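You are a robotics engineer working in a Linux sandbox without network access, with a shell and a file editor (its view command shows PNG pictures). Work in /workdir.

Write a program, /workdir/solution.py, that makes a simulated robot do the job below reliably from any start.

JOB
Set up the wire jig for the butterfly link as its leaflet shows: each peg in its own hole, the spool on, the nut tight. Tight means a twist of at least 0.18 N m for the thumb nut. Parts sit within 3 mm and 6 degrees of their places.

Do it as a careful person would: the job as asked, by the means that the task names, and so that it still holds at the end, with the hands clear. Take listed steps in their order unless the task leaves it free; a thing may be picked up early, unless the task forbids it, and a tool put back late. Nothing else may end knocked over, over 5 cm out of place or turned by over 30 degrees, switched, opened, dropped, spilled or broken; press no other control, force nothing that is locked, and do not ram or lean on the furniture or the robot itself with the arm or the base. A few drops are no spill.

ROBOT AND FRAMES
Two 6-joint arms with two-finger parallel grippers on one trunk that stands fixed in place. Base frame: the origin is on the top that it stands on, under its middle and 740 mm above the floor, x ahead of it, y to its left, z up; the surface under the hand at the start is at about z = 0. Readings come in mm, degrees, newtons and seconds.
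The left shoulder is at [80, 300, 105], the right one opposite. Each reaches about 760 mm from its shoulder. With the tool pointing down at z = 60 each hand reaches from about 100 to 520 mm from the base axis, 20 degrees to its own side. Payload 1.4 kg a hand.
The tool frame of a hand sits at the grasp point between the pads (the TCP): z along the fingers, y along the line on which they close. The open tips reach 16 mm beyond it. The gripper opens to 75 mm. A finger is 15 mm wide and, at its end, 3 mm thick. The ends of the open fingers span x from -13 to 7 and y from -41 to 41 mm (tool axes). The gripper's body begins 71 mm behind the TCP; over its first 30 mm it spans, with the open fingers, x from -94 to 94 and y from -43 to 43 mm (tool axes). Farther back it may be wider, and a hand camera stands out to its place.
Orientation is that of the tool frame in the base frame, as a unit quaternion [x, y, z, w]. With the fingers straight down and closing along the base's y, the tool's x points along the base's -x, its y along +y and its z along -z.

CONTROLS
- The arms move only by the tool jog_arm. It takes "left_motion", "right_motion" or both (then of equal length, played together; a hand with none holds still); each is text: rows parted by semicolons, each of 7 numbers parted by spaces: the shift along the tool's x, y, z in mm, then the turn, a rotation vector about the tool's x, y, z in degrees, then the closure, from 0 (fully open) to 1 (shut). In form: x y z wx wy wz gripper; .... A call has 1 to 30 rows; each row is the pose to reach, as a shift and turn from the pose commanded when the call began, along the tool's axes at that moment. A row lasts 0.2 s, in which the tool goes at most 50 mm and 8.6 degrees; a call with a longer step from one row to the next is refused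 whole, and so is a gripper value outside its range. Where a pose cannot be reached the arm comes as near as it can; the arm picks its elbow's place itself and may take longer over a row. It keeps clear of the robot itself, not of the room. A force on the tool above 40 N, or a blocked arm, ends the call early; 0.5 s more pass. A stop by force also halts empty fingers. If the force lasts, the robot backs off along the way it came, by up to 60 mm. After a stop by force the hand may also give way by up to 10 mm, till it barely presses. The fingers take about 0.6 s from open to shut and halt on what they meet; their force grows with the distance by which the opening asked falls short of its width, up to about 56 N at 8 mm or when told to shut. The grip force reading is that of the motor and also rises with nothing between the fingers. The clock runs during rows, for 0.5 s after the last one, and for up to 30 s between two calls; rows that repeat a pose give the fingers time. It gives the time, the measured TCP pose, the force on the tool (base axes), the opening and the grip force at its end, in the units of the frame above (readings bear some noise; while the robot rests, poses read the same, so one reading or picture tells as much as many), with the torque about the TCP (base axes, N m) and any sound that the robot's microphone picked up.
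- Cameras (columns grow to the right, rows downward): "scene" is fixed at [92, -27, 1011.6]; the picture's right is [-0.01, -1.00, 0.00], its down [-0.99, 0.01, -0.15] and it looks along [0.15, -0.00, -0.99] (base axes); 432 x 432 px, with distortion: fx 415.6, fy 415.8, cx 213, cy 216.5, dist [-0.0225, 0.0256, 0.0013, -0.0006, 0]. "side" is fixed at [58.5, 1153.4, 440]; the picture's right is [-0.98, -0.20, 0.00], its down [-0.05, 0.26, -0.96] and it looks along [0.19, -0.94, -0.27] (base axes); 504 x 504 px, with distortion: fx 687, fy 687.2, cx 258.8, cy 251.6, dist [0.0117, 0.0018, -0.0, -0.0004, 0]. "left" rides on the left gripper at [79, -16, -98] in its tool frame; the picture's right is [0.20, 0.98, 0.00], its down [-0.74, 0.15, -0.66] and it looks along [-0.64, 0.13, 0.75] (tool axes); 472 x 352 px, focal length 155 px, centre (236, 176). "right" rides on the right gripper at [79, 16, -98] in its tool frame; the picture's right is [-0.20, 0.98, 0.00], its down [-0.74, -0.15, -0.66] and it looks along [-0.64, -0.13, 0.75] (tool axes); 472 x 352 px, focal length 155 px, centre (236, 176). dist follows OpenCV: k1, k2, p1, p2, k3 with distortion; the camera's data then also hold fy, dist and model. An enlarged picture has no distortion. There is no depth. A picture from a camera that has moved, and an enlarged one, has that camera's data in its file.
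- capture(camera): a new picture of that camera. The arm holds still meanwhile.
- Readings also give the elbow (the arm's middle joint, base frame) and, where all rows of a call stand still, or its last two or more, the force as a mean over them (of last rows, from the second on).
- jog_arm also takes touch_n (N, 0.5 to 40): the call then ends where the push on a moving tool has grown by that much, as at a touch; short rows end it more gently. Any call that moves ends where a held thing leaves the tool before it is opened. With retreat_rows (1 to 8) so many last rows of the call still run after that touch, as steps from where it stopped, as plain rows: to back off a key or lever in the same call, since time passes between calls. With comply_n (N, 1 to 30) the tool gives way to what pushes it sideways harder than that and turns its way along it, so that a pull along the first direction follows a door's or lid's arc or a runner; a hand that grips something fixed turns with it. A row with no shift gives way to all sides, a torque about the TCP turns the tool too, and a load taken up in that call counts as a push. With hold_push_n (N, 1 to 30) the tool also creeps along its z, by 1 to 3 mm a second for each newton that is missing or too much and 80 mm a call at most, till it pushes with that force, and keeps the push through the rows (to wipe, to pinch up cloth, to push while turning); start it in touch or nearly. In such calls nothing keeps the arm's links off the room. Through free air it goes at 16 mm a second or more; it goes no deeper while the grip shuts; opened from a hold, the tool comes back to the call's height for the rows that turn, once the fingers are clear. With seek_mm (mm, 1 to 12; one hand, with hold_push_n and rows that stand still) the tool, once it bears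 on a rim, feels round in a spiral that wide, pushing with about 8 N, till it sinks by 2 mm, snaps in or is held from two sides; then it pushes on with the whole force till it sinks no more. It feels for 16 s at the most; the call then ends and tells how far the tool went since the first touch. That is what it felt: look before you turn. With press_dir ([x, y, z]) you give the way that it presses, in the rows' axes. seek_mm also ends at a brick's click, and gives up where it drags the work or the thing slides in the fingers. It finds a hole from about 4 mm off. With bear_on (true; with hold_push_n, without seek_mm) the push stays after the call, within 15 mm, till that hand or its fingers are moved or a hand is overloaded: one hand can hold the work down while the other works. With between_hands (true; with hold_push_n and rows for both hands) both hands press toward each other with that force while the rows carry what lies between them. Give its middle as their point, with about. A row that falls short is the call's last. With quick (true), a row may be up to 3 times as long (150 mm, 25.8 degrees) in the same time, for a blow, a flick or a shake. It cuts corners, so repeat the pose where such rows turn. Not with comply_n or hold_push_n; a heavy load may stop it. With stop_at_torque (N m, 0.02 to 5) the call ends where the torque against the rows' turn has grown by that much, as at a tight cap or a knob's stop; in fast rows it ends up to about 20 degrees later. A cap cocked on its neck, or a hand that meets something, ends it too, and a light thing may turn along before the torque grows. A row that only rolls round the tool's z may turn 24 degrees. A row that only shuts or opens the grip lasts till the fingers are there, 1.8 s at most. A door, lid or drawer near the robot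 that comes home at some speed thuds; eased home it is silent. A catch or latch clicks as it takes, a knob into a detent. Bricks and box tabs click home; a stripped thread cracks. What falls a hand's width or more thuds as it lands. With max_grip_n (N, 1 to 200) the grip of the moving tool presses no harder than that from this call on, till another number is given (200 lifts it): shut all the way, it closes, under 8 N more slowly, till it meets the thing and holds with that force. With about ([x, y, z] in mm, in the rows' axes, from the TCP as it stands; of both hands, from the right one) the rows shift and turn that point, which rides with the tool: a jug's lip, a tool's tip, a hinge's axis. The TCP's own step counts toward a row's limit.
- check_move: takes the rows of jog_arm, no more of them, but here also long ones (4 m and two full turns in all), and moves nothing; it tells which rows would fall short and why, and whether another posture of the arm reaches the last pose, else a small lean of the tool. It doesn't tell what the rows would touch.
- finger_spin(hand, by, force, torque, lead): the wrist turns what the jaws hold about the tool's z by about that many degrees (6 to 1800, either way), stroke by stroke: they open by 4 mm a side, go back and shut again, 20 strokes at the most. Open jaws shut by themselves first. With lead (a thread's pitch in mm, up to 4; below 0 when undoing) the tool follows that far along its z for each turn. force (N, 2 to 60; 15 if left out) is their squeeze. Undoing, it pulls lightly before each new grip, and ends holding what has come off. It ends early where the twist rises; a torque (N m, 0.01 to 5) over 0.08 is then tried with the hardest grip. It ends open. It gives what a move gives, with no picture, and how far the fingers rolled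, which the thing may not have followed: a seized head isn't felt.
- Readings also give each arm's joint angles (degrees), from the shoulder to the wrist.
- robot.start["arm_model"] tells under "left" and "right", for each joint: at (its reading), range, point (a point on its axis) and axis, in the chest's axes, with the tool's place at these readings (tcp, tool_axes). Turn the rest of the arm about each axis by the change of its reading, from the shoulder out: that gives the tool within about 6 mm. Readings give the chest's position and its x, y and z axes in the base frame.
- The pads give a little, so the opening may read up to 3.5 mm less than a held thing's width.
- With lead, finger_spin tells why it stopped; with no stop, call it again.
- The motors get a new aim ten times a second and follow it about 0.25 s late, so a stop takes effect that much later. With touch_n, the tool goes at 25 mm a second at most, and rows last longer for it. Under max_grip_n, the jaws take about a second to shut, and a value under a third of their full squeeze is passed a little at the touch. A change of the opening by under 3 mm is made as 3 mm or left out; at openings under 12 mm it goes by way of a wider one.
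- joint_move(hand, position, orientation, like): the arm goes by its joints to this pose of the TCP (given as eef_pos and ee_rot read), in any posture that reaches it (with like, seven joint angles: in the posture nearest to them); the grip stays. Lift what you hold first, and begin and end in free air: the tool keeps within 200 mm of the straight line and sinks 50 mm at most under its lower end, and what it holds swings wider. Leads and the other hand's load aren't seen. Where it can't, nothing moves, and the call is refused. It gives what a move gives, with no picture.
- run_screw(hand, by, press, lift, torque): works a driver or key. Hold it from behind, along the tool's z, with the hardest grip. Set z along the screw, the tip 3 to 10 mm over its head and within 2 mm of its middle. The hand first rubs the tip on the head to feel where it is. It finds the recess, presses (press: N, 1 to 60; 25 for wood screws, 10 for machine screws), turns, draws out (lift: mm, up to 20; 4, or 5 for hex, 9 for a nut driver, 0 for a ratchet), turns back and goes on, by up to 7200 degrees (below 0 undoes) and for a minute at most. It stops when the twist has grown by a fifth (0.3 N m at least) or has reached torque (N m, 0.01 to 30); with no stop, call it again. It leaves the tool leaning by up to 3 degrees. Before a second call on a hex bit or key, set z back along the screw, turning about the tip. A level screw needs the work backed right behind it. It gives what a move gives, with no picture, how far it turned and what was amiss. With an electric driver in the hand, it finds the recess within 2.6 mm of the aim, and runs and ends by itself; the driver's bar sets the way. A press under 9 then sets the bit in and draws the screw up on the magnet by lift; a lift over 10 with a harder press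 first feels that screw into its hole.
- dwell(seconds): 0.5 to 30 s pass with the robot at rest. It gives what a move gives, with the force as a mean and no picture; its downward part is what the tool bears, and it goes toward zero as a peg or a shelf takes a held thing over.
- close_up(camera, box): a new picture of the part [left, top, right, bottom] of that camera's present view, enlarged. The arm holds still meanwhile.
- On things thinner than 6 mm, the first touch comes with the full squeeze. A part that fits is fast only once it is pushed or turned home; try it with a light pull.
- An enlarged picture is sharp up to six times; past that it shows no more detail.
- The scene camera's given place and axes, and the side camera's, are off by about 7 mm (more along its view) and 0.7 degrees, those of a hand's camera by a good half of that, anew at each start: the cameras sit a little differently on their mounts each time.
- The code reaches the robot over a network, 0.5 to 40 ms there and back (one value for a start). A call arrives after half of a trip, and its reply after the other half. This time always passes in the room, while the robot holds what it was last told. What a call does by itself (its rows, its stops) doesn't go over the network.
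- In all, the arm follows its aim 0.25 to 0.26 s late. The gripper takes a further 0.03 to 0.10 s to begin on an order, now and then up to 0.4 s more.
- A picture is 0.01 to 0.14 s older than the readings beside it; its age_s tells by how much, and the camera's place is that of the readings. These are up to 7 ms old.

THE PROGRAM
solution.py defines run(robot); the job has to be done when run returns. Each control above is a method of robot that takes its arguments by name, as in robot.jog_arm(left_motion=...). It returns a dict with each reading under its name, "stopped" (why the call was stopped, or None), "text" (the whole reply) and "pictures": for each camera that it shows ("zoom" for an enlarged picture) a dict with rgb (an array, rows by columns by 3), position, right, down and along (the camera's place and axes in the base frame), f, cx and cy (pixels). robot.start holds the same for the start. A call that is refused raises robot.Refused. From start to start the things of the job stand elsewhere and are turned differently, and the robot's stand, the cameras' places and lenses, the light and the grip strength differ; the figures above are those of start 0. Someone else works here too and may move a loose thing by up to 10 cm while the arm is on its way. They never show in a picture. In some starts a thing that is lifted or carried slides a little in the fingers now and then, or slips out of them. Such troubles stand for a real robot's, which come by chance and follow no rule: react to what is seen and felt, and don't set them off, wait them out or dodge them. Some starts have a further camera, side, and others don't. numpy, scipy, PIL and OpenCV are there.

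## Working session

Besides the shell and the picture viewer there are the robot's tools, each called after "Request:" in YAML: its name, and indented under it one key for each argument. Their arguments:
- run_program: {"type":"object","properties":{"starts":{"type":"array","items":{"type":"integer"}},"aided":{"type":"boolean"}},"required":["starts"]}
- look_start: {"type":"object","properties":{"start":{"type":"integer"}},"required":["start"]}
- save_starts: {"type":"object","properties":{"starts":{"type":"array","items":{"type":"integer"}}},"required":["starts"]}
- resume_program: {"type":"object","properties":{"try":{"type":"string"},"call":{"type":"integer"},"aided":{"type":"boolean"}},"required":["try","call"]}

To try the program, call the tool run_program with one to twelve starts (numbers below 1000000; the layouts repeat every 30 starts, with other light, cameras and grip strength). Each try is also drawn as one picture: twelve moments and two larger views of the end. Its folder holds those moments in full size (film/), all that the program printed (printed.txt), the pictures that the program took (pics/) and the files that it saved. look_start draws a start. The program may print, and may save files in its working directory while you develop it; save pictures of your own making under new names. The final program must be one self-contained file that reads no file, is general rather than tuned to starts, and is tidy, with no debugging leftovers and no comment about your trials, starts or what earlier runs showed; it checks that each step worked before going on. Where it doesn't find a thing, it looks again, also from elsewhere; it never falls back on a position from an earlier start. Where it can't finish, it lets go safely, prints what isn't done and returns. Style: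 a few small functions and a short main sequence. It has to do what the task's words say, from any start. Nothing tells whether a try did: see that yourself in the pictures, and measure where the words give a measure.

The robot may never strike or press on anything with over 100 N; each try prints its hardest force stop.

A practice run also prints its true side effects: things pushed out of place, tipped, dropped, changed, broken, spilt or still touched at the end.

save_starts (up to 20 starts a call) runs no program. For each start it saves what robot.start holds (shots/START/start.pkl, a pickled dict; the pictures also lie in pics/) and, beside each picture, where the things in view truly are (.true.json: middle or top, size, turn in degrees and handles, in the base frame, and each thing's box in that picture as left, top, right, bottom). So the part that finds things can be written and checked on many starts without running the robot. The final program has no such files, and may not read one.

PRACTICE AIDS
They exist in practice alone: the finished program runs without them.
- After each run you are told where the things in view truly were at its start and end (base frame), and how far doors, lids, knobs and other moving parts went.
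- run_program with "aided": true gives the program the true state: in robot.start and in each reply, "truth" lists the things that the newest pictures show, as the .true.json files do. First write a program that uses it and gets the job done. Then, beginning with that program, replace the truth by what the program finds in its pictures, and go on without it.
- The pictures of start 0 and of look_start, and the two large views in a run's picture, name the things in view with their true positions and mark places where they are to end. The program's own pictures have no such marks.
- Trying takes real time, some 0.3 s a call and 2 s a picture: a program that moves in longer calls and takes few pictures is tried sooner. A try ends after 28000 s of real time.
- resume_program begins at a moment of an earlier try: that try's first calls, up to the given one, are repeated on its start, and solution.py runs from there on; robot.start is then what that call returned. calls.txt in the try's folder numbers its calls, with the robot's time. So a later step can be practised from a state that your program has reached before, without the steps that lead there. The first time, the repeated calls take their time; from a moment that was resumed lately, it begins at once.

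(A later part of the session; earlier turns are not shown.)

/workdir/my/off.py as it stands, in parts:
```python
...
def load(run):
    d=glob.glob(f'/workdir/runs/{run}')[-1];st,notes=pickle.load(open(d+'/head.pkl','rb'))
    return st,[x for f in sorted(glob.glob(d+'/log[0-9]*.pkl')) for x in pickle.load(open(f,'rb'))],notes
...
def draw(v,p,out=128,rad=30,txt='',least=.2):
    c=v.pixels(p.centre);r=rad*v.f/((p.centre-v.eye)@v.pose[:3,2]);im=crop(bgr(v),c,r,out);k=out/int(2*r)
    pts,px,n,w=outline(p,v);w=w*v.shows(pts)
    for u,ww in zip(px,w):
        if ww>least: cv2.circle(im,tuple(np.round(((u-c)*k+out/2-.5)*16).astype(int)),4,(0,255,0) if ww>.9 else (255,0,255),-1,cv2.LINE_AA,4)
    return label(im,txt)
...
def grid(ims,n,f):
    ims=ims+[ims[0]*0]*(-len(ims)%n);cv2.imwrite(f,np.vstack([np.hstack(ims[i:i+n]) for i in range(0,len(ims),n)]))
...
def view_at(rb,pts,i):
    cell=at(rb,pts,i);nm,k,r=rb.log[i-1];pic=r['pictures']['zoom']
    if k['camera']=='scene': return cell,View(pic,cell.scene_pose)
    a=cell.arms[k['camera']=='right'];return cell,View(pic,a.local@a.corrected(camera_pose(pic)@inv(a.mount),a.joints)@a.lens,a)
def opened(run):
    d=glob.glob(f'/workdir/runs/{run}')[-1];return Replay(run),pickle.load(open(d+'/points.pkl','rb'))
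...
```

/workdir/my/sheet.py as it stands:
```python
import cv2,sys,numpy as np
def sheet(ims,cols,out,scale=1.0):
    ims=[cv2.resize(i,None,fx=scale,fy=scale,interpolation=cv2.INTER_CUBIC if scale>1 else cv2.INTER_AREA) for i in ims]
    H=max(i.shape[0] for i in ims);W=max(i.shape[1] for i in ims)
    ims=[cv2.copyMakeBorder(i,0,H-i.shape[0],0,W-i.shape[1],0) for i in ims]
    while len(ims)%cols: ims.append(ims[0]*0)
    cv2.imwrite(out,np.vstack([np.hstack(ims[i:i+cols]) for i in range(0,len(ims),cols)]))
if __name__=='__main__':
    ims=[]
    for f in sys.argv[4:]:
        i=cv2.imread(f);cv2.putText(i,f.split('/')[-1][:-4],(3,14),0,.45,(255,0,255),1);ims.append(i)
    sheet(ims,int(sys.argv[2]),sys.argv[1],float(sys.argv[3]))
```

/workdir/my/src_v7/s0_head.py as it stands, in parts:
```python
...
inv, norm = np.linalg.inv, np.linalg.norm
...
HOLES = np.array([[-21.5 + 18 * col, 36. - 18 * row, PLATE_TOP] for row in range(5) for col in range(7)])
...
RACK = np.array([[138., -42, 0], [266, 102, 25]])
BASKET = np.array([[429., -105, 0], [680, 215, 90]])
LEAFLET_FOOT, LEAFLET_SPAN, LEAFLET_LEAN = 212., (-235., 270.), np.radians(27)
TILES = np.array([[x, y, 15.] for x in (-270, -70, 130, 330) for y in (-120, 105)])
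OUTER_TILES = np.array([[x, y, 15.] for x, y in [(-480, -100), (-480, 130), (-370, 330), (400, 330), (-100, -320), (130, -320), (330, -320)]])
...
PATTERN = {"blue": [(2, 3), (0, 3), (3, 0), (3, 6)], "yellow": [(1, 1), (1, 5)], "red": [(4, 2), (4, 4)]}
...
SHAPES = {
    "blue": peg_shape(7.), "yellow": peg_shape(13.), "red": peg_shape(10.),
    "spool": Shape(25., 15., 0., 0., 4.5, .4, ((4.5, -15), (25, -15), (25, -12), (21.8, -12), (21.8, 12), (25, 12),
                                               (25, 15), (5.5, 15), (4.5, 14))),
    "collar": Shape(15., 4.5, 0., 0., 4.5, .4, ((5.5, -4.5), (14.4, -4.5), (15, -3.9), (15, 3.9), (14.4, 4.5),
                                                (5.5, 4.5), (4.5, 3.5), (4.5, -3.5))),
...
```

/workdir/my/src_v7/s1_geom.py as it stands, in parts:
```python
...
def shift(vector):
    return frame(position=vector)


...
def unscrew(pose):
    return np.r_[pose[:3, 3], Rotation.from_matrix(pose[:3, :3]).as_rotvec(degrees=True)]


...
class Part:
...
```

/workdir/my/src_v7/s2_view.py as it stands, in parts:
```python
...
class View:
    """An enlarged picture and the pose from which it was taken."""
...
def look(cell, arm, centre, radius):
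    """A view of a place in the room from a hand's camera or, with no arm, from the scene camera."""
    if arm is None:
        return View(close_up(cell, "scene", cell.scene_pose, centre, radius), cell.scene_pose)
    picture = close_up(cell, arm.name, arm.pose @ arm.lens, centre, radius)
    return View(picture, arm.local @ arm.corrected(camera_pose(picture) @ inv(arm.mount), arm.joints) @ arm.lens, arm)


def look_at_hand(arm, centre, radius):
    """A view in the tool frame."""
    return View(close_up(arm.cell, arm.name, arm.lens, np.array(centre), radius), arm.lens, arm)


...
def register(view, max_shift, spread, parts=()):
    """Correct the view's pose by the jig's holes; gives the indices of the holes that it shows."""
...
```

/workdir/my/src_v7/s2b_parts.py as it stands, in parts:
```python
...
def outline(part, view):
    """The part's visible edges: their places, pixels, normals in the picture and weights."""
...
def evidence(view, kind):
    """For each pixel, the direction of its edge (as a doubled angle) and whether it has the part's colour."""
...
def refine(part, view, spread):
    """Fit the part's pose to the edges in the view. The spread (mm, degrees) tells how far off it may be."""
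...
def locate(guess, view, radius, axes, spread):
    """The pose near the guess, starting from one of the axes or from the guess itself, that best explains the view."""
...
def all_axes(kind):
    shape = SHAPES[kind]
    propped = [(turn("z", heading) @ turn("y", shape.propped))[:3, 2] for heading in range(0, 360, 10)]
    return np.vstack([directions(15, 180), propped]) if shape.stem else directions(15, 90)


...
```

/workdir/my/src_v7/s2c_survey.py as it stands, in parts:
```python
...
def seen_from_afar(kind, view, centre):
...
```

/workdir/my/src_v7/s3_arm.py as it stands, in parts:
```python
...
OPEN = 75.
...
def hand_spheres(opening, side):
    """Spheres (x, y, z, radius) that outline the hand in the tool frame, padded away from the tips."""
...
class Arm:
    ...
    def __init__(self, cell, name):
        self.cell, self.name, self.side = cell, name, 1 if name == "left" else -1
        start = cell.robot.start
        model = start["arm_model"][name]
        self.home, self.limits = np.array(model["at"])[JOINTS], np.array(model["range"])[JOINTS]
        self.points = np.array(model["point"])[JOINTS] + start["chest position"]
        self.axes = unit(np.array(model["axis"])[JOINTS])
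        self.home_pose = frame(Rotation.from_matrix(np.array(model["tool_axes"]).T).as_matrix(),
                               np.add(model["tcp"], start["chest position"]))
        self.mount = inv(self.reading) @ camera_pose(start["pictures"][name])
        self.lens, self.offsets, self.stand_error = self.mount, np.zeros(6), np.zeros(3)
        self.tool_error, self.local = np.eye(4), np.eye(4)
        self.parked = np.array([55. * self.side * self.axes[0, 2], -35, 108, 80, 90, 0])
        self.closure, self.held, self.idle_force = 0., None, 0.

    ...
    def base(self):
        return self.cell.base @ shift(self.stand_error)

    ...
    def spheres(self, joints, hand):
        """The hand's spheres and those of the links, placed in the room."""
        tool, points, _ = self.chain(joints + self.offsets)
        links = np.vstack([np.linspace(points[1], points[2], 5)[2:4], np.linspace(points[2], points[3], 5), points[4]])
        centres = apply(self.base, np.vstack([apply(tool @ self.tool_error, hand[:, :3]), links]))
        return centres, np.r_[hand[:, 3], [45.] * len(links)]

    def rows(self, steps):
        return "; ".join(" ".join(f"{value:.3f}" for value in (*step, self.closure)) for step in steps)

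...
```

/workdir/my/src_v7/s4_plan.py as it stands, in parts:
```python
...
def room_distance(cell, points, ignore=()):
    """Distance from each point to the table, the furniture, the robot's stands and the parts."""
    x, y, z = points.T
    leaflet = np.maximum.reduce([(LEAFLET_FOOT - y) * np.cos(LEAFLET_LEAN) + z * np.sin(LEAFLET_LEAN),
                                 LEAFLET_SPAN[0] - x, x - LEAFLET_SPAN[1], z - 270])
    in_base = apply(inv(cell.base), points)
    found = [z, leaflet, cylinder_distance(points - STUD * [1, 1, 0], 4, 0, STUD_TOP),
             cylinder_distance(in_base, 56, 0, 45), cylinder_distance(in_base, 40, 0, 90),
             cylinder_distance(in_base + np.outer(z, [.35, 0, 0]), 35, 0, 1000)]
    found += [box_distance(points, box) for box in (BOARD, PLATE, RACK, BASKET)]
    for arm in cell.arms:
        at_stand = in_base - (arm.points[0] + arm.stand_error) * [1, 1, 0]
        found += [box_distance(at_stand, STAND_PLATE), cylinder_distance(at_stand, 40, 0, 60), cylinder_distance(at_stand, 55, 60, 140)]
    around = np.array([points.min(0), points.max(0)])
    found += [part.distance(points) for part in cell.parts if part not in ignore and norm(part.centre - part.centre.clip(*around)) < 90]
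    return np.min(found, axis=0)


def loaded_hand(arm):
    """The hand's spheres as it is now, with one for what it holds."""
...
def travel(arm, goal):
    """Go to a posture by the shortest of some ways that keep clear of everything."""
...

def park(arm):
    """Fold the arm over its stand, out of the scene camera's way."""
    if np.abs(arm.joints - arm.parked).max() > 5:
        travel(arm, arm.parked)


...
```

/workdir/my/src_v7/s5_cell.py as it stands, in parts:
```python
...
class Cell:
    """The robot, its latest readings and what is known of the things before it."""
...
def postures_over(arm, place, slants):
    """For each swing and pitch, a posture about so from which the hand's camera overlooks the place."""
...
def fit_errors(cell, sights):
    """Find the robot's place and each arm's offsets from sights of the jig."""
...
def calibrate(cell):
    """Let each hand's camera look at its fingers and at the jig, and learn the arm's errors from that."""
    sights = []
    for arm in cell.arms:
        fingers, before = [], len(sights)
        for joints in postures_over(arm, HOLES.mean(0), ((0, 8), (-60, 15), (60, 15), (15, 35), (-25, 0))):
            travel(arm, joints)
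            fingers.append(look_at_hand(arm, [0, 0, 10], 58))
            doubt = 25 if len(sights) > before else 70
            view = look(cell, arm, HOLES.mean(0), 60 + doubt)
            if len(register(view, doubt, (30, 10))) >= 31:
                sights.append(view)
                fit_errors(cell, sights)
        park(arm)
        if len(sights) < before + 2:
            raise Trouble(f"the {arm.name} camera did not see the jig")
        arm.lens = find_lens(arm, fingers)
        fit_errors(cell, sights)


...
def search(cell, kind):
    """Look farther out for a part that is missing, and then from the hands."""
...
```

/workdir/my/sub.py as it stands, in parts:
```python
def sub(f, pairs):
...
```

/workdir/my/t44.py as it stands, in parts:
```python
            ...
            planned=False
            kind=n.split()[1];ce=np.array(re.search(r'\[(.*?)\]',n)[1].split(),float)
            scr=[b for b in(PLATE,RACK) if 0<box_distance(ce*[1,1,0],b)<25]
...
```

View /workdir/runs/028_start27/film.png

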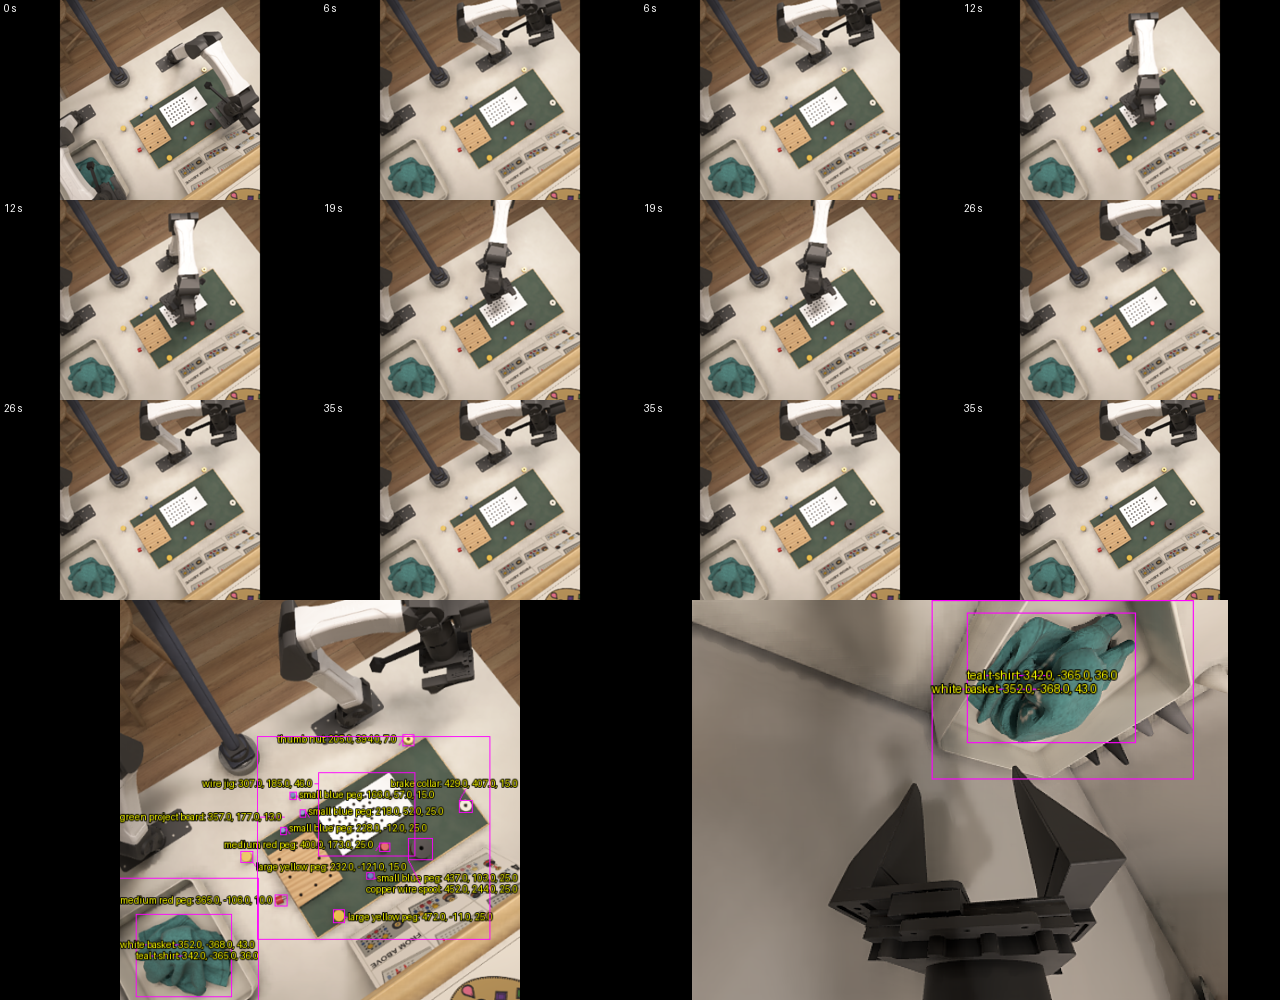

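View /workdir/my/a.png

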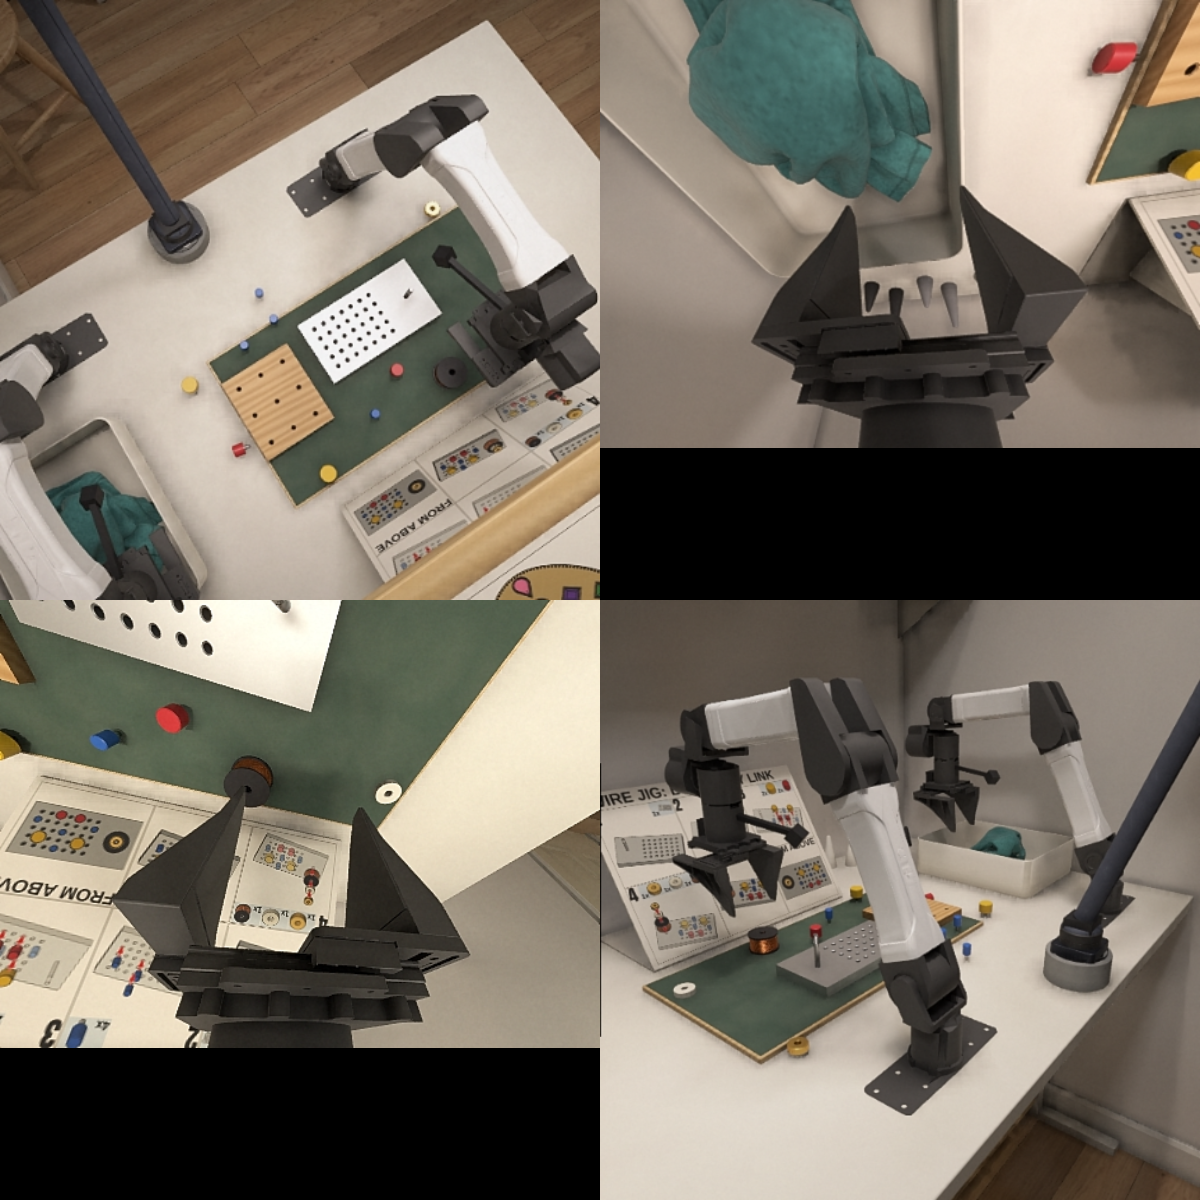

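```bash
cd /workdir && cat > my/t48.py <<'EOF'
exec(open('/workdir/my/off.py').read())
seen=set();rows=[]
for d in sorted(glob.glob('runs/0*_start*'),reverse=True):
    s=int(d.split('start')[1])%30
    if s in seen or not os.path.exists(d+'/points.pkl'): continue
    pts=pickle.load(open(d+'/points.pkl','rb'))
    if len(pts)<20: continue
    st,notes=pickle.load(open(d+'/head.pkl','rb'));log=pickle.load(open(sorted(glob.glob(d+'/log[0-9]*.pkl'))[0],'rb'))
    if st['time']>1 or log[5][0]=='check_move': continue
    seen.add(s);import types
    c=Cell(types.SimpleNamespace(start=st));c.base=pts[min(len(pts)-1,45)]['cell']['base'];out=[]
    for a in c.arms:
        x,r=a.spheres(a.parked,hand_spheres(OPEN,a.side));out+=[(x[:,0]-r).min() if a.side>0 else (x[:,0]+r).max()]
    rows.append((out[1],s,c.base[:2,3].round(),round(unscrew(c.base)[5]),round(out[0]),log[0][2]['left_ft_force'],log[1][2]['right_ft_force']))
for r in sorted(rows,key=lambda r:r[0]): print(round(r[0]),*r[1:])
EOF
python3 my/t48.py
```

```text
Traceback (most recent call last):
  File "/workdir/my/t48.py", line 14, in <module>
    rows.append((out[1],s,c.base[:2,3].round(),round(unscrew(c.base)[5]),round(out[0]),log[0][2]['left_ft_force'],log[1][2]['right_ft_force']))
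                                                                                       ~~~~~~~~~^^^^^^^^^^^^^^^^^
KeyError: 'left_ft_force'
```

```bash
cd /workdir && sed -i "s/if st\['time'\]>1 or log\[5\]\[0\]=='check_move'/if st['time']>1 or log[5][0]=='check_move' or log[0][0]!='jog_arm' or log[1][0]!='jog_arm'/" my/t48.py && python3 my/t48.py
```

```text
236 0 [0. 0.] 0 -60 [-0.3, -0.9, 0.8] [-0.1, 0.0, 1.5]
336 4 [-160. -158.] 50 -469 [0.1, -0.1, -1.6] [-0.6, -0.8, 0.0]
337 5 [-168. -169.] 56 -518 [0.0, 1.6, 0.3] [0.6, -0.4, 1.6]
373 26 [-161. -254.] 76 -629 [0.7, 0.2, 0.9] [0.0, -0.7, 1.3]
396 3 [-138. -268.] 76 -607 [0.2, -0.3, 0.3] [0.3, 0.5, 1.0]
459 10 [ -60. -275.] 89 -573 [0.4, -0.1, 0.7] [0.1, 0.2, -0.2]
468 12 [ -66. -285.] 76 -534 [0.3, 0.0, 0.3] [0.1, 0.9, 1.0]
468 16 [ -66. -244.] 76 -535 [0.4, -0.3, 0.9] [0.6, -0.4, 0.3]
478 24 [ -20. -288.] 96 -548 [0.0, 0.3, 0.7] [0.8, 0.0, 0.5]
482 18 [ -53. -259.] 75 -516 [0.5, -0.8, 1.5] [-0.4, 0.1, 0.8]
492 17 [ -41. -267.] 79 -519 [0.1, 0.1, 1.2] [-0.4, 0.0, 1.2]
505 1 [ -18. -294.] 87 -525 [-0.3, 0.7, 0.3] [0.1, 0.6, 0.6]
528 8 [  11. -295.] 90 -504 [0.4, -0.6, 0.2] [-0.4, 0.0, 1.1]
540 11 [  26. -265.] 91 -492 [-0.2, -0.4, 0.7] [0.9, 0.0, 1.1]
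542 19 [  74. -310.] 104 -460 [-0.3, -0.6, -0.1] [-0.7, 0.1, 0.7]
545 13 [  16. -306.] 83 -480 [0.6, 0.6, 1.3] [0.1, 0.0, 0.4]
547 29 [  16. -277.] 82 -475 [1.4, -0.4, 0.3] [1.4, 0.4, 1.5]
548 2 [  54. -309.] 98 -475 [0.0, 0.6, 0.1] [0.9, 0.4, 0.3]
551 20 [  73. -313.] 102 -460 [0.4, 0.9, 1.1] [0.2, 0.2, 0.4]
552 28 [  57. -273.] 97 -472 [0.0, -0.1, 0.9] [-0.6, -0.5, 0.9]
554 7 [  34. -279.] 88 -477 [0.4, -0.9, -0.4] [-0.2, -0.1, 0.5]
562 22 [  68. -305.] 97 -462 [0.1, -0.3, 0.4] [0.8, 0.3, 1.0]
595 23 [  81. -225.] 91 -437 [-0.4, 0.0, 0.9] [-0.6, 0.0, 0.8]
614 21 [ 122. -275.] 98 -408 [-0.3, 0.0, 0.2] [0.7, 0.4, 1.4]
622 14 [ 115. -273.] 93 -408 [0.3, 0.4, 0.4] [0.4, 0.5, 1.1]
657 9 [ 140. -289.] 90 -375 [0.2, 0.5, 0.8] [0.1, 0.2, 1.0]
661 25 [ 182. -299.] 101 -352 [-0.1, 0.5, 0.4] [0.2, -0.6, 0.8]
671 15 [ 189. -306.] 101 -344 [0.4, 0.4, 0.1] [-0.5, 0.4, 1.5]
706 27 [ 193. -305.] 91 -326 [0.6, 0.0, -0.2] [5.9, 8.9, 1.3]
```

```bash
cd /workdir && python3 - <<'EOF'
exec(open('my/sub.py').read())
sub('s0_head.py',[('''BASKET = np.array([[429., -105, 0], [680, 215, 90]])
''','''BASKET = np.array([[429., -105, 0], [680, 215, 90]])
SIDE_WALL = 680.
''')])
sub('s3_arm.py',[('''        self.parked = np.array([55. * self.side * self.axes[0, 2], -35, 108, 80, 90, 0])
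''','''        self.parked = np.array([0., -35, 108, 80, 90, 0])
''')])
sub('s4_plan.py',[
('''to the table, the furniture,''','''to the table, the wall, the furniture,'''),
('''    found = [z, leaflet, cylinder''','''    found = [z, SIDE_WALL - x, leaflet, cylinder'''),
('''def park(arm):
''','''def choose_parking(arm):
    """Let the folded arm swing outward as far as the wall allows."""
    for swing in (20, 35, 45, 55):
        joints = np.r_[swing * arm.side * arm.axes[0, 2], arm.parked[1:]]
        centres, radii = arm.spheres(joints, loaded_hand(arm))
        if (centres[:, 0] + radii).max() < SIDE_WALL - 30:
            arm.parked = joints


def park(arm):
''')])
sub('s5_cell.py',[
('''        fingers, before = [], len(sights)
        for joints in postures_over(arm, HOLES.mean(0), ((0, 8), (-60, 15), (60, 15), (15, 35), (-25, 0))):
            travel(arm, joints)
            fingers.append(look_at_hand(arm, [0, 0, 10], 58))
            doubt = 25 if len(sights) > before else 70
            view = look(cell, arm, HOLES.mean(0), 60 + doubt)
            if len(register(view, doubt, (30, 10))) >= 31:
                sights.append(view)
                fit_errors(cell, sights)
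''','''        fingers, before = [], len(sights)
        for joints in postures_over(arm, HOLES.mean(0), ((0, 8), (-60, 15), (60, 15), (15, 35), (-25, 0))):
            with contextlib.suppress(Trouble):
                travel(arm, joints)
                fingers.append(look_at_hand(arm, [0, 0, 10], 58))
                doubt = 25 if len(sights) > before else 70
                view = look(cell, arm, HOLES.mean(0), 60 + doubt)
                if len(register(view, doubt, (30, 10))) >= 31:
                    sights.append(view)
                    fit_errors(cell, sights)
        choose_parking(arm)
''')])
EOF
my/build.sh; grep -n "parked" my/devlog.py; a=$(grep -n "plan yellow" runs/028_start26/notes.txt | head -1 | cut -d: -f2 | cut -d' ' -f1); my/n.sh 028_start26 $a 700 'down|jig|still|survey [brsnc]|SEATED|gap' | cut -c1-200 | head -60
```

```text
299 plan yellow [-229.3 -88.5 30.] 0 right cost 1.32 0.64 hold [0.5 -0 12.] [-0 0 -1.] open 38.7 [73.7 33.5 70.7 74.4 92.0 90.5]
302 sight yellow [-242.3 -87.9 28.] raw 22.7 moved [-13.0 0.63 -2.] tilt 30.3 turned 30.3 score 1.23
302 plan yellow [94.6 169.2 30.] 0 right cost 1.48 0.80 hold [0.5 -0 12.] [-0 0 -1.] open 38.7 [27.1 36.9 65.3 75.8 91.5 -91.1]
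306 sight yellow [95.5 164.6 30.] raw 30.9 moved [0.9 -4.6 0.] tilt 0.17 turned 0.17 score 1.76
309 sight yellow [93.9 167.2 31.0] raw 31.2 moved [-1.61 2.63 1.06] tilt 0.15 turned 0.31 score 1.83
314 sight yellow [93.3 166.5 31.5] raw 30.4 moved [-0.56 -0.74 0.44] tilt 0.13 turned 0.07 score 1.71
316 closing [0.01 -0.06 -0.35] [0 0.01 -1.]
318 held [1.03 0.1 12.] mv [0.52 0.1 0.35] axis [-0.02 0.01 -1.] turned 1.05 score 1.26 open 24.8
321 held [0.85 0.07 12.2] mv [-0.18 -0.03 0.24] axis [-0.01 0 -1.] turned 0.46 score 1.20 open 24.8
341 held [0.73 0.06 12.3] mv [-0.12 -0.01 0.13] axis [-0.01 0.01 -1.] turned 0.18 score 1.18 open 24.8
345 plan yellow [-242.3 -87.9 28.] 30 right cost 3.14 1.47 hold [0.5 0 12.] [0.17 -0 -0.98] open 38.7 [83.0 38.2 62.8 79.3 112.2 95.5]
348 sight yellow [-238.6 -90.8 24.] raw 23.5 moved [3.76 -2.93 -4.] tilt 0.03 turned 30.3 score 0.82
348 TROUBLE the yellow is not where it was
371 survey yellow [([-232,-87,28.0],31,1.1),([-233,0,24.0],150,0.61),([307,-69,13.0],90,0.65)]
381 plan yellow [-232.1 -87.0 28.] 31 right cost 0.82 0.05 hold [0.5 0 12.] [-0 0 -1.] open 38.7 [80.1 13.8 102.4 30.7 93.9 3.84]
384 sight yellow [-231.8 -90.9 28.] raw 23.0 moved [0.24 -3.89 0.] tilt 0.05 turned 31.2 score 0.82
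384 TROUBLE the yellow is not where it was
406 survey yellow [([-232,-87,28.0],31,1.09),([307,-69,13.0],90,0.88),([-233,0,24.0],150,0.6)]
416 plan yellow [-231.9 -87.1 28.] 31 left cost 3.24 0.18 hold [0.5 0 12.] [-0.5 0 -0.87] open 38.7 [75.6 -4.04 117.5 63.8 89.8 -29.3]
421 sight yellow [-242.6 -82.5 28.5] raw 16.7 moved [-10.6 4.58 0.5] tilt 29.4 turned 58.7 score 1.02
421 plan yellow [-242.6 -82.5 28.5] 29 right cost 3.95 0.14 hold [0.5 0 12.] [-0.64 0 -0.77] open 38.7 [80.2 36.5 65.5 66.3 87.9 -21.6]
427 sight yellow [-239.8 -88.2 26.] raw 23.0 moved [2.75 -5.67 -2.5] tilt 39.6 turned 69.0 score 1.20
427 plan yellow [-239.8 -88.2 26.] 40 right cost 1.63 0.86 hold [0.5 -0 12.] [-0 -0 -1.] open 38.7 [78.9 8.76 112.9 18.1 80.1 -28.6]
430 sight yellow [-234.6 -86.5 30.] raw 28.4 moved [5.2 1.69 4.] tilt 0.09 turned 39.6 score 0.59
430 TROUBLE the yellow is not where it was
454 survey yellow [([-232,-87,28.0],31,1.1),([-233,0,24.0],150,0.61),([-228,-89,30.0],0,-0.91)]
464 plan yellow [-232.1 -87.1 28.] 31 left cost 3.24 0.18 hold [0.5 0 12.] [-0.5 -0 -0.87] open 38.7 [75.6 -3.93 117.4 63.9 89.8 -29.0]
469 sight yellow [-243.3 -84.1 28.5] raw 16.4 moved [-11.2 2.9 0.5] tilt 27.2 turned 58.4 score 1.06
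469 plan yellow [-243.3 -84.1 28.5] 27 right cost 5.20 2.21 hold [0.5 0 12.] [-0.5 -0 -0.87] open 38.7 [77.6 48.5 45.6 82.1 84.5 -12.8]
475 sight yellow [-239.5 -89.6 27.5] raw 27.8 moved [3.81 -5.45 -1.] tilt 32.1 turned 58.1 score 1.31
475 plan yellow [-239.5 -89.6 27.5] 32 left cost 3.12 0.06 hold [0.5 0 12.] [-0.5 0 -0.87] open 38.7 [71.7 -3.41 117.2 64.4 89.6 -8.91]
480 sight yellow [-244.0 -87.2 28.5] raw 19.7 moved [-4.47 2.4 1.] tilt 28.5 turned 60.5 score 1.13
480 plan yellow [-244.0 -87.2 28.5] 29 left cost 5.24 0.14 hold [0.5 0 12.] [0.34 0 -0.94] open 38.7 [69.3 -15.2 125.5 57.3 88.8 -4.85]
483 sight yellow [-244.1 -86.1 27.] raw 19.7 moved [-0.14 1.07 -1.5] tilt 36.2 turned 7.74 score 1.01
486 sight yellow [-246.3 -86.8 24.9] raw 24.6 moved [-2.12 -0.62 -2.1] tilt 49.2 turned 13.0 score 1.02
487 TOUCH [0.25 -0.05 -0.26] [-0.29 0.07 -1.3] 0.70
499 TROUBLE the left hand did not get there
520 survey yellow [([-232,-87,28.0],31,1.1),([-233,0,24.0],150,0.59)]
530 plan yellow [-231.9 -87.1 28.] 31 left cost 3.24 0.18 hold [0.5 0 12.] [-0.5 -0 -0.87] open 38.7 [75.6 -4.07 117.5 63.8 89.8 -29.4]
535 sight yellow [-242.6 -82.3 28.5] raw 15.8 moved [-10.6 4.86 0.5] tilt 28.6 turned 58.2 score 1.13
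535 plan yellow [-242.6 -82.3 28.5] 29 right cost 5.46 2.48 hold [0.5 0 12.] [-0.5 -0 -0.87] open 38.7 [81.4 48.6 45.4 82.8 91.5 -19.0]
541 sight yellow [-235.1 -88.2 28.5] raw 23.8 moved [7.47 -5.96 0.] tilt 29.3 turned 58.0 score 1.24
541 plan yellow [-235.1 -88.2 28.5] 29 right cost 3.12 2.35 hold [0.5 0 12.] [-0 -0 -1.] open 38.7 [68.1 9.49 114.5 29.4 76.8 91.7]
544 sight yellow [-237.7 -86.8 28.5] raw 28.4 moved [-2.62 1.47 0.] tilt 28.2 turned 37.6 score 1.21
544 plan yellow [-237.7 -86.8 28.5] 28 left cost 3.57 0.52 hold [0.5 0 12.] [-0.5 -0 -0.87] open 38.7 [80.4 -14.6 125.6 65.4 87.6 -84.5]
550 sight yellow [-237.4 -79.0 28.] raw 15.9 moved [0.29 7.77 -0.5] tilt 30.9 turned 59.1 score 1.15
550 TROUBLE it is not clear how the yellow lies
572 survey yellow [([-232,-87,28.0],31,1.1),([307,-69,13.0],90,1.06),([-233,0,24.0],150,0.61)]
582 plan yellow [306.7 -68.5 13.] 90 right cost 11.5 0.44 hold [18.4 -0 12.5] [1 0 -0.] open 19.0 [-13.2 3.01 115 60.1 91.9 -54.5]
585 sight yellow [310.1 -71.7 13.] raw 12.5 moved [3.4 -3.19 0.] tilt 89.6 turned 1.53 score 1.75
589 sight yellow [308.0 -72.2 12.9] raw 13.6 moved [-2.14 -0.49 -0.01] tilt 89.5 turned 0.81 score 1.74
592 sight yellow [307.2 -72.2 13.0] raw 13.0 moved [-0.85 -0.04 0.08] tilt 89.6 turned 0.19 score 1.71
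597 sight yellow [307.9 -72.2 12.9] raw 13.8 moved [0.71 -0.03 -0.1] tilt 89.6 turned 0.15 score 1.69
598 closing [0.27 -0.37 -0.15] [1 0 0.]
600 held [19.1 -0.11 12.3] mv [0.43 -0.11 -0.02] axis [1 0 -0.02] turned 1.36 score 1.59 open 5.00
602 held [19.1 -0.06 12.2] mv [0 0.05 -0.04] axis [1 -0 -0.02] turned 0.14 score 1.63 open 5.00
602 meeting 0.94 36.3 [-97.9 19.1 135.5] [-0.51 -0.74 0.44] [75.6 -25.0 136.6 14.5 137.5 73.1] [27.6 8.76 114.3 40.4 46.7 92.4]
605 held [19.2 0 12.2] mv [0.11 0.07 -0.09] axis [1 -0 -0.02] turned 0.16 score 1.62 open 5.00
609 sight yellow [-89.4 25.6 131.9] raw 131.0 moved [0.21 0.13 1.38] tilt 47.0 turned 1.72 score 1.56
612 sight yellow [-93.1 26.1 130.8] raw 130.9 moved [-3.64 0.45 -1.17] tilt 45.8 turned 1.25 score 1.58
```

```bash
cd /workdir && cat > my/t49.py <<'EOF'
exec(open('/workdir/my/off.py').read())
import re
# replays the first survey's close views with both scores
out=[]
for run in sys.argv[1:]:
    rb,pts=opened(run);done=set();line=run[4:]
    for j,n in rb.notes:
        if not n.startswith('survey') or n.split()[1] in done: continue
        kind=n.split()[1];done.add(kind);c=eval(n.split(None,2)[2]);s=[]
        for k,(ce,t,sc) in enumerate(c):
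            i=j-len(c)+1+k;cell,v=view_at(rb,pts,i);out.append((run,i,kind,np.array(ce),sc,v.rgb.astype(np.uint8),v.pose,v.f,v.middle))
pickle.dump(out,open('my/afar.pkl','wb'));print(len(out))
EOF
python3 my/t49.py $(ls runs | grep "^028" | grep -v 27) $(ls runs | grep "^022"); cat > my/t50.py <<'EOF'
exec(open('/workdir/my/off.py').read())
from multiprocessing import Pool
cv2.setNumThreads(1)
D=pickle.load(open('my/afar.pkl','rb'))
def V(d): return View(dict(rgb=d[5],f=d[7],cx=d[8][0]+.5,cy=d[8][1]+.5),d[6])
def one(d):
    v=V(d);r=[]
    for kind in [d[2]]+{'yellow':['nut'],'nut':['yellow']}.get(d[2],[]):
        p=seen_from_afar(kind,v,d[3]);r.append((p.score,refine(p,v,[1,1,1,2,2,2]).score,p.tilt,p.pose))
    return r
if __name__=='__main__':
    R=Pool(2).map(one,D);pickle.dump(R,open('my/afar_r.pkl','wb'))
EOF
OMP_NUM_THREADS=1 timeout 570 python3 my/t50.py
```

```text
461
```

```bash
cd /workdir && cat > my/t51.py <<'EOF'
exec(open('/workdir/my/t50.py').read().replace("__name__=='__main__'","0"))
R=pickle.load(open('my/afar_r.pkl','rb'))
ims=[]
for kind in SHAPES:
    L=sorted([(r[0][0]+r[0][1],d,r) for d,r in zip(D,R) if d[2]==kind],key=lambda x:-x[0]);n=21*len(PATTERN.get(kind,[0]))
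    print(kind,len(L),n,'median true %.2f/%.2f'%tuple(np.median([x[2][0][:2] for x in L[:n]],0)))
    for x in L[n-7:n+5]+[L[-1]]*(n+5-len(L)): ims.append(draw(V(x[1]),Part(kind,x[2][0][3]),110,rad=32,txt=x[1][0][-2:]+' %.2f %.2f'%x[2][0][:2],least=2))
grid(ims,12,'my/a.png')
for d,r in zip(D,R):
    if len(r)>1 and r[0][0]>.62 and (d[2]=='yellow' and r[1][0]+2.5*r[1][1]>r[0][0]+2.5*r[0][1]-.6): print(d[0][-2:],d[2],*['%.2f/%.2f/%d'%x[:3] for x in r],end=' | ')
EOF
python3 my/t51.py
```

```text
blue 116 84 median true 1.21/0.42
yellow 79 42 median true 1.33/0.47
red 84 42 median true 1.28/0.47
spool 58 21 median true 1.62/0.69
collar 63 21 median true 1.48/0.39
nut 61 21 median true 1.32/0.29
20 yellow 1.26/0.42/0 1.29/0.20/0 | 20 yellow 0.90/0.14/165 1.59/0.14/0 | 21 yellow 1.00/0.06/0 1.50/0.31/0 | 21 yellow 0.65/0.17/28 0.71/0.05/29 | 22 yellow 1.07/0.08/0 1.62/0.39/0 | 23 yellow 1.33/0.24/0 1.46/0.28/0 | 23 yellow 0.78/0.05/166 1.45/0.24/0 | 23 yellow 0.63/0.21/29 0.82/0.04/34 | 24 yellow 0.64/0.26/166 1.01/0.58/0 | 25 yellow 0.79/0.47/0 1.30/0.52/0 | 26 yellow 1.08/0.30/31 1.60/0.34/0 | 28 yellow 1.33/0.41/0 1.30/0.29/0 | 28 yellow 0.76/-0.15/0 1.26/0.27/59 | 29 yellow 0.85/0.31/0 1.52/0.61/0 | 31 yellow 0.63/0.07/0 1.06/0.14/0 | 32 yellow 0.97/0.18/163 1.35/0.32/0 | 33 yellow 0.92/-0.04/0 1.47/0.37/58 | 34 yellow 1.37/0.46/0 1.45/0.21/0 | 34 yellow 0.74/-0.07/0 1.51/0.04/0 | 35 yellow 1.36/0.18/0 1.48/0.31/0 | 35 yellow 0.69/0.11/166 1.32/0.25/179 | 37 yellow 1.09/0.04/163 1.48/0.06/0 | 39 yellow 1.33/0.38/0 1.46/0.31/0 | 42 yellow 1.08/-0.05/0 1.50/0.38/24 | 43 yellow 1.19/0.47/0 1.46/0.28/0 | 43 yellow 0.63/0.11/164 1.33/0.46/0 | 44 yellow 1.36/0.31/0 1.40/0.27/0 | 46 yellow 0.85/-0.07/0 1.15/0.28/49 | 47 yellow 1.10/-0.09/0 1.51/0.09/0 | 47 yellow 0.67/0.09/149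 0.74/0.04/29 | 
```

View /workdir/my/a.png

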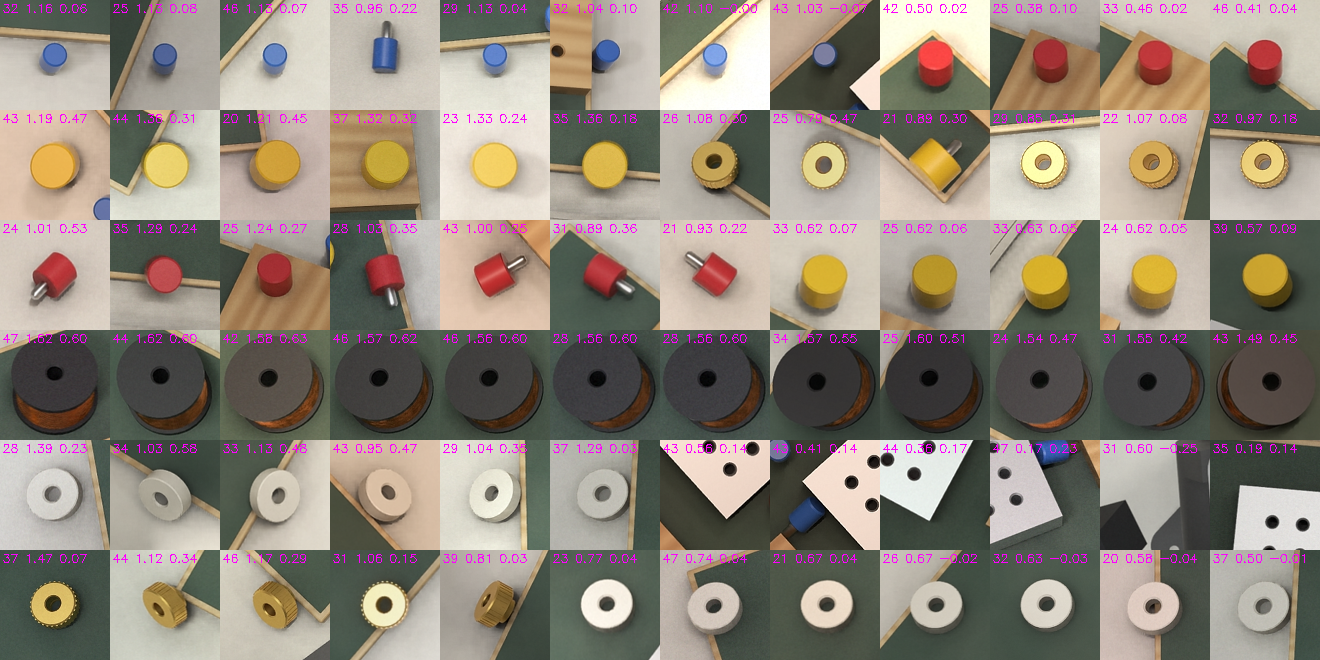

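```bash
cd /workdir && cat > my/t52.py <<'EOF'
exec(open('/workdir/my/t50.py').read().replace("__name__=='__main__'","0"))
import re
R=pickle.load(open('my/afar_r.pkl','rb'))
def blemish(part, view):
    facing = view.facing(part.centre, 9, 2.)
    edges = norm(evidence(facing, part.kind)[..., :2], axis=2).ravel()
    grid = np.mgrid[:37, :37].T.reshape(-1, 2)
    plain = (cKDTree(outline(part, facing)[1]).query(grid)[0] > 4) & (norm(grid - facing.middle, axis=1) < 18)
    return edges[plain].mean()
L=sorted((round(float(blemish(Part('yellow',r[0][3]),V(d))),2),d[0][-2:],round(float(r[0][0]),2),round(r[0][2]),round(float(r[1][0]+r[1][1]-r[0][0]-r[0][1]),2)) for d,r in zip(D,R) if d[2]=='yellow' and r[0][0]>.6)
print(L[30:])
for run in('028_start26','028_start21','028_start28'):
    rb,pts=opened(run);o=[]
    for j,n in rb.notes:
        if n.startswith('sight yellow'):
            ce=np.array(re.search(r'\[(.*?)\]',n)[1].split(),float);c,v=view_at(rb,pts,j)
            p=locate(Part('yellow',shift(ce)),v,8,all_axes('yellow'),[4]*3+[6]*3);o.append('%d:%.2f/%.2f'%(j,p.score,blemish(p,v)))
    print(run,*o)
EOF
python3 my/t52.py
```

```text
[(0.07, '42', 1.32, 0, -0.39), (0.07, '42', 1.35, 0, -0.61), (0.07, '46', 1.32, 0, -0.4), (0.07, '46', 1.33, 0, -0.49), (0.08, '24', 1.36, 0, -0.75), (0.09, '20', 1.26, 0, -0.19), (0.09, '47', 1.37, 0, -0.57), (0.1, '37', 1.33, 0, -0.35), (0.1, '47', 1.3, 0, -0.65), (0.12, '28', 1.37, 0, -0.49), (0.14, '29', 1.31, 180, -0.66), (0.21, '20', 0.9, 165, 0.68), (0.22, '47', 0.67, 150, 0.02), (0.23, '24', 0.64, 167, 0.7), (0.23, '32', 0.97, 164, 0.52), (0.23, '37', 1.09, 163, 0.41), (0.23, '43', 0.63, 165, 1.05), (0.28, '23', 0.78, 166, 0.86), (0.37, '25', 0.79, 0, 0.56), (0.39, '26', 1.08, 31, 0.55), (0.39, '34', 0.74, 0, 0.89), (0.4, '29',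 0.85, 0, 0.98), (0.4, '31', 0.63, 0, 0.5), (0.41, '21', 1.0, 0, 0.75), (0.42, '21', 0.65, 29, -0.06), (0.42, '22', 1.07, 0, 0.86), (0.42, '23', 0.63, 29, 0.02), (0.42, '32', 0.61, 28, -0.1), (0.42, '46', 0.85, 0, 0.67), (0.43, '28', 0.76, 0, 0.92), (0.43, '33', 0.92, 0, 0.96), (0.43, '42', 1.08, 0, 0.86), (0.43, '47', 1.1, 0, 0.58), (0.64, '35', 0.69, 166, 0.77), (0.67, '21', 0.89, 90, -0.76)]
028_start26 302:0.96/0.49 306:1.75/0.44 309:1.83/0.51 314:1.69/0.66 348:0.82/0.37 384:0.69/0.46 421:0.87/0.37 427:1.07/0.36 430:0.57/0.55 469:0.86/0.37 475:1.09/0.52 480:1.06/0.42 483:0.76/0.36 486:0.95/0.38 535:0.90/0.37 541:1.27/0.37 544:1.17/0.44 550:0.92/0.49 585:1.72/0.40 589:1.73/0.36 592:1.71/0.28 597:1.68/0.26 609:1.41/0.21 612:1.59/0.47 618:1.48/0.41
028_start21 259:0.81/0.36 294:0.77/0.36 299:1.85/0.41 303:1.79/0.40 305:1.73/0.38 345:0.46/0.36 384:1.35/0.26 388:1.50/0.22 395:1.55/0.17 400:1.59/0.13 410:1.71/0.26 413:1.67/0.52 420:1.71/0.49
028_start28 455:1.83/0.20 459:1.93/0.40 464:1.80/0.46 500:1.74/0.25 503:1.84/0.28 507:1.50/0.31
```

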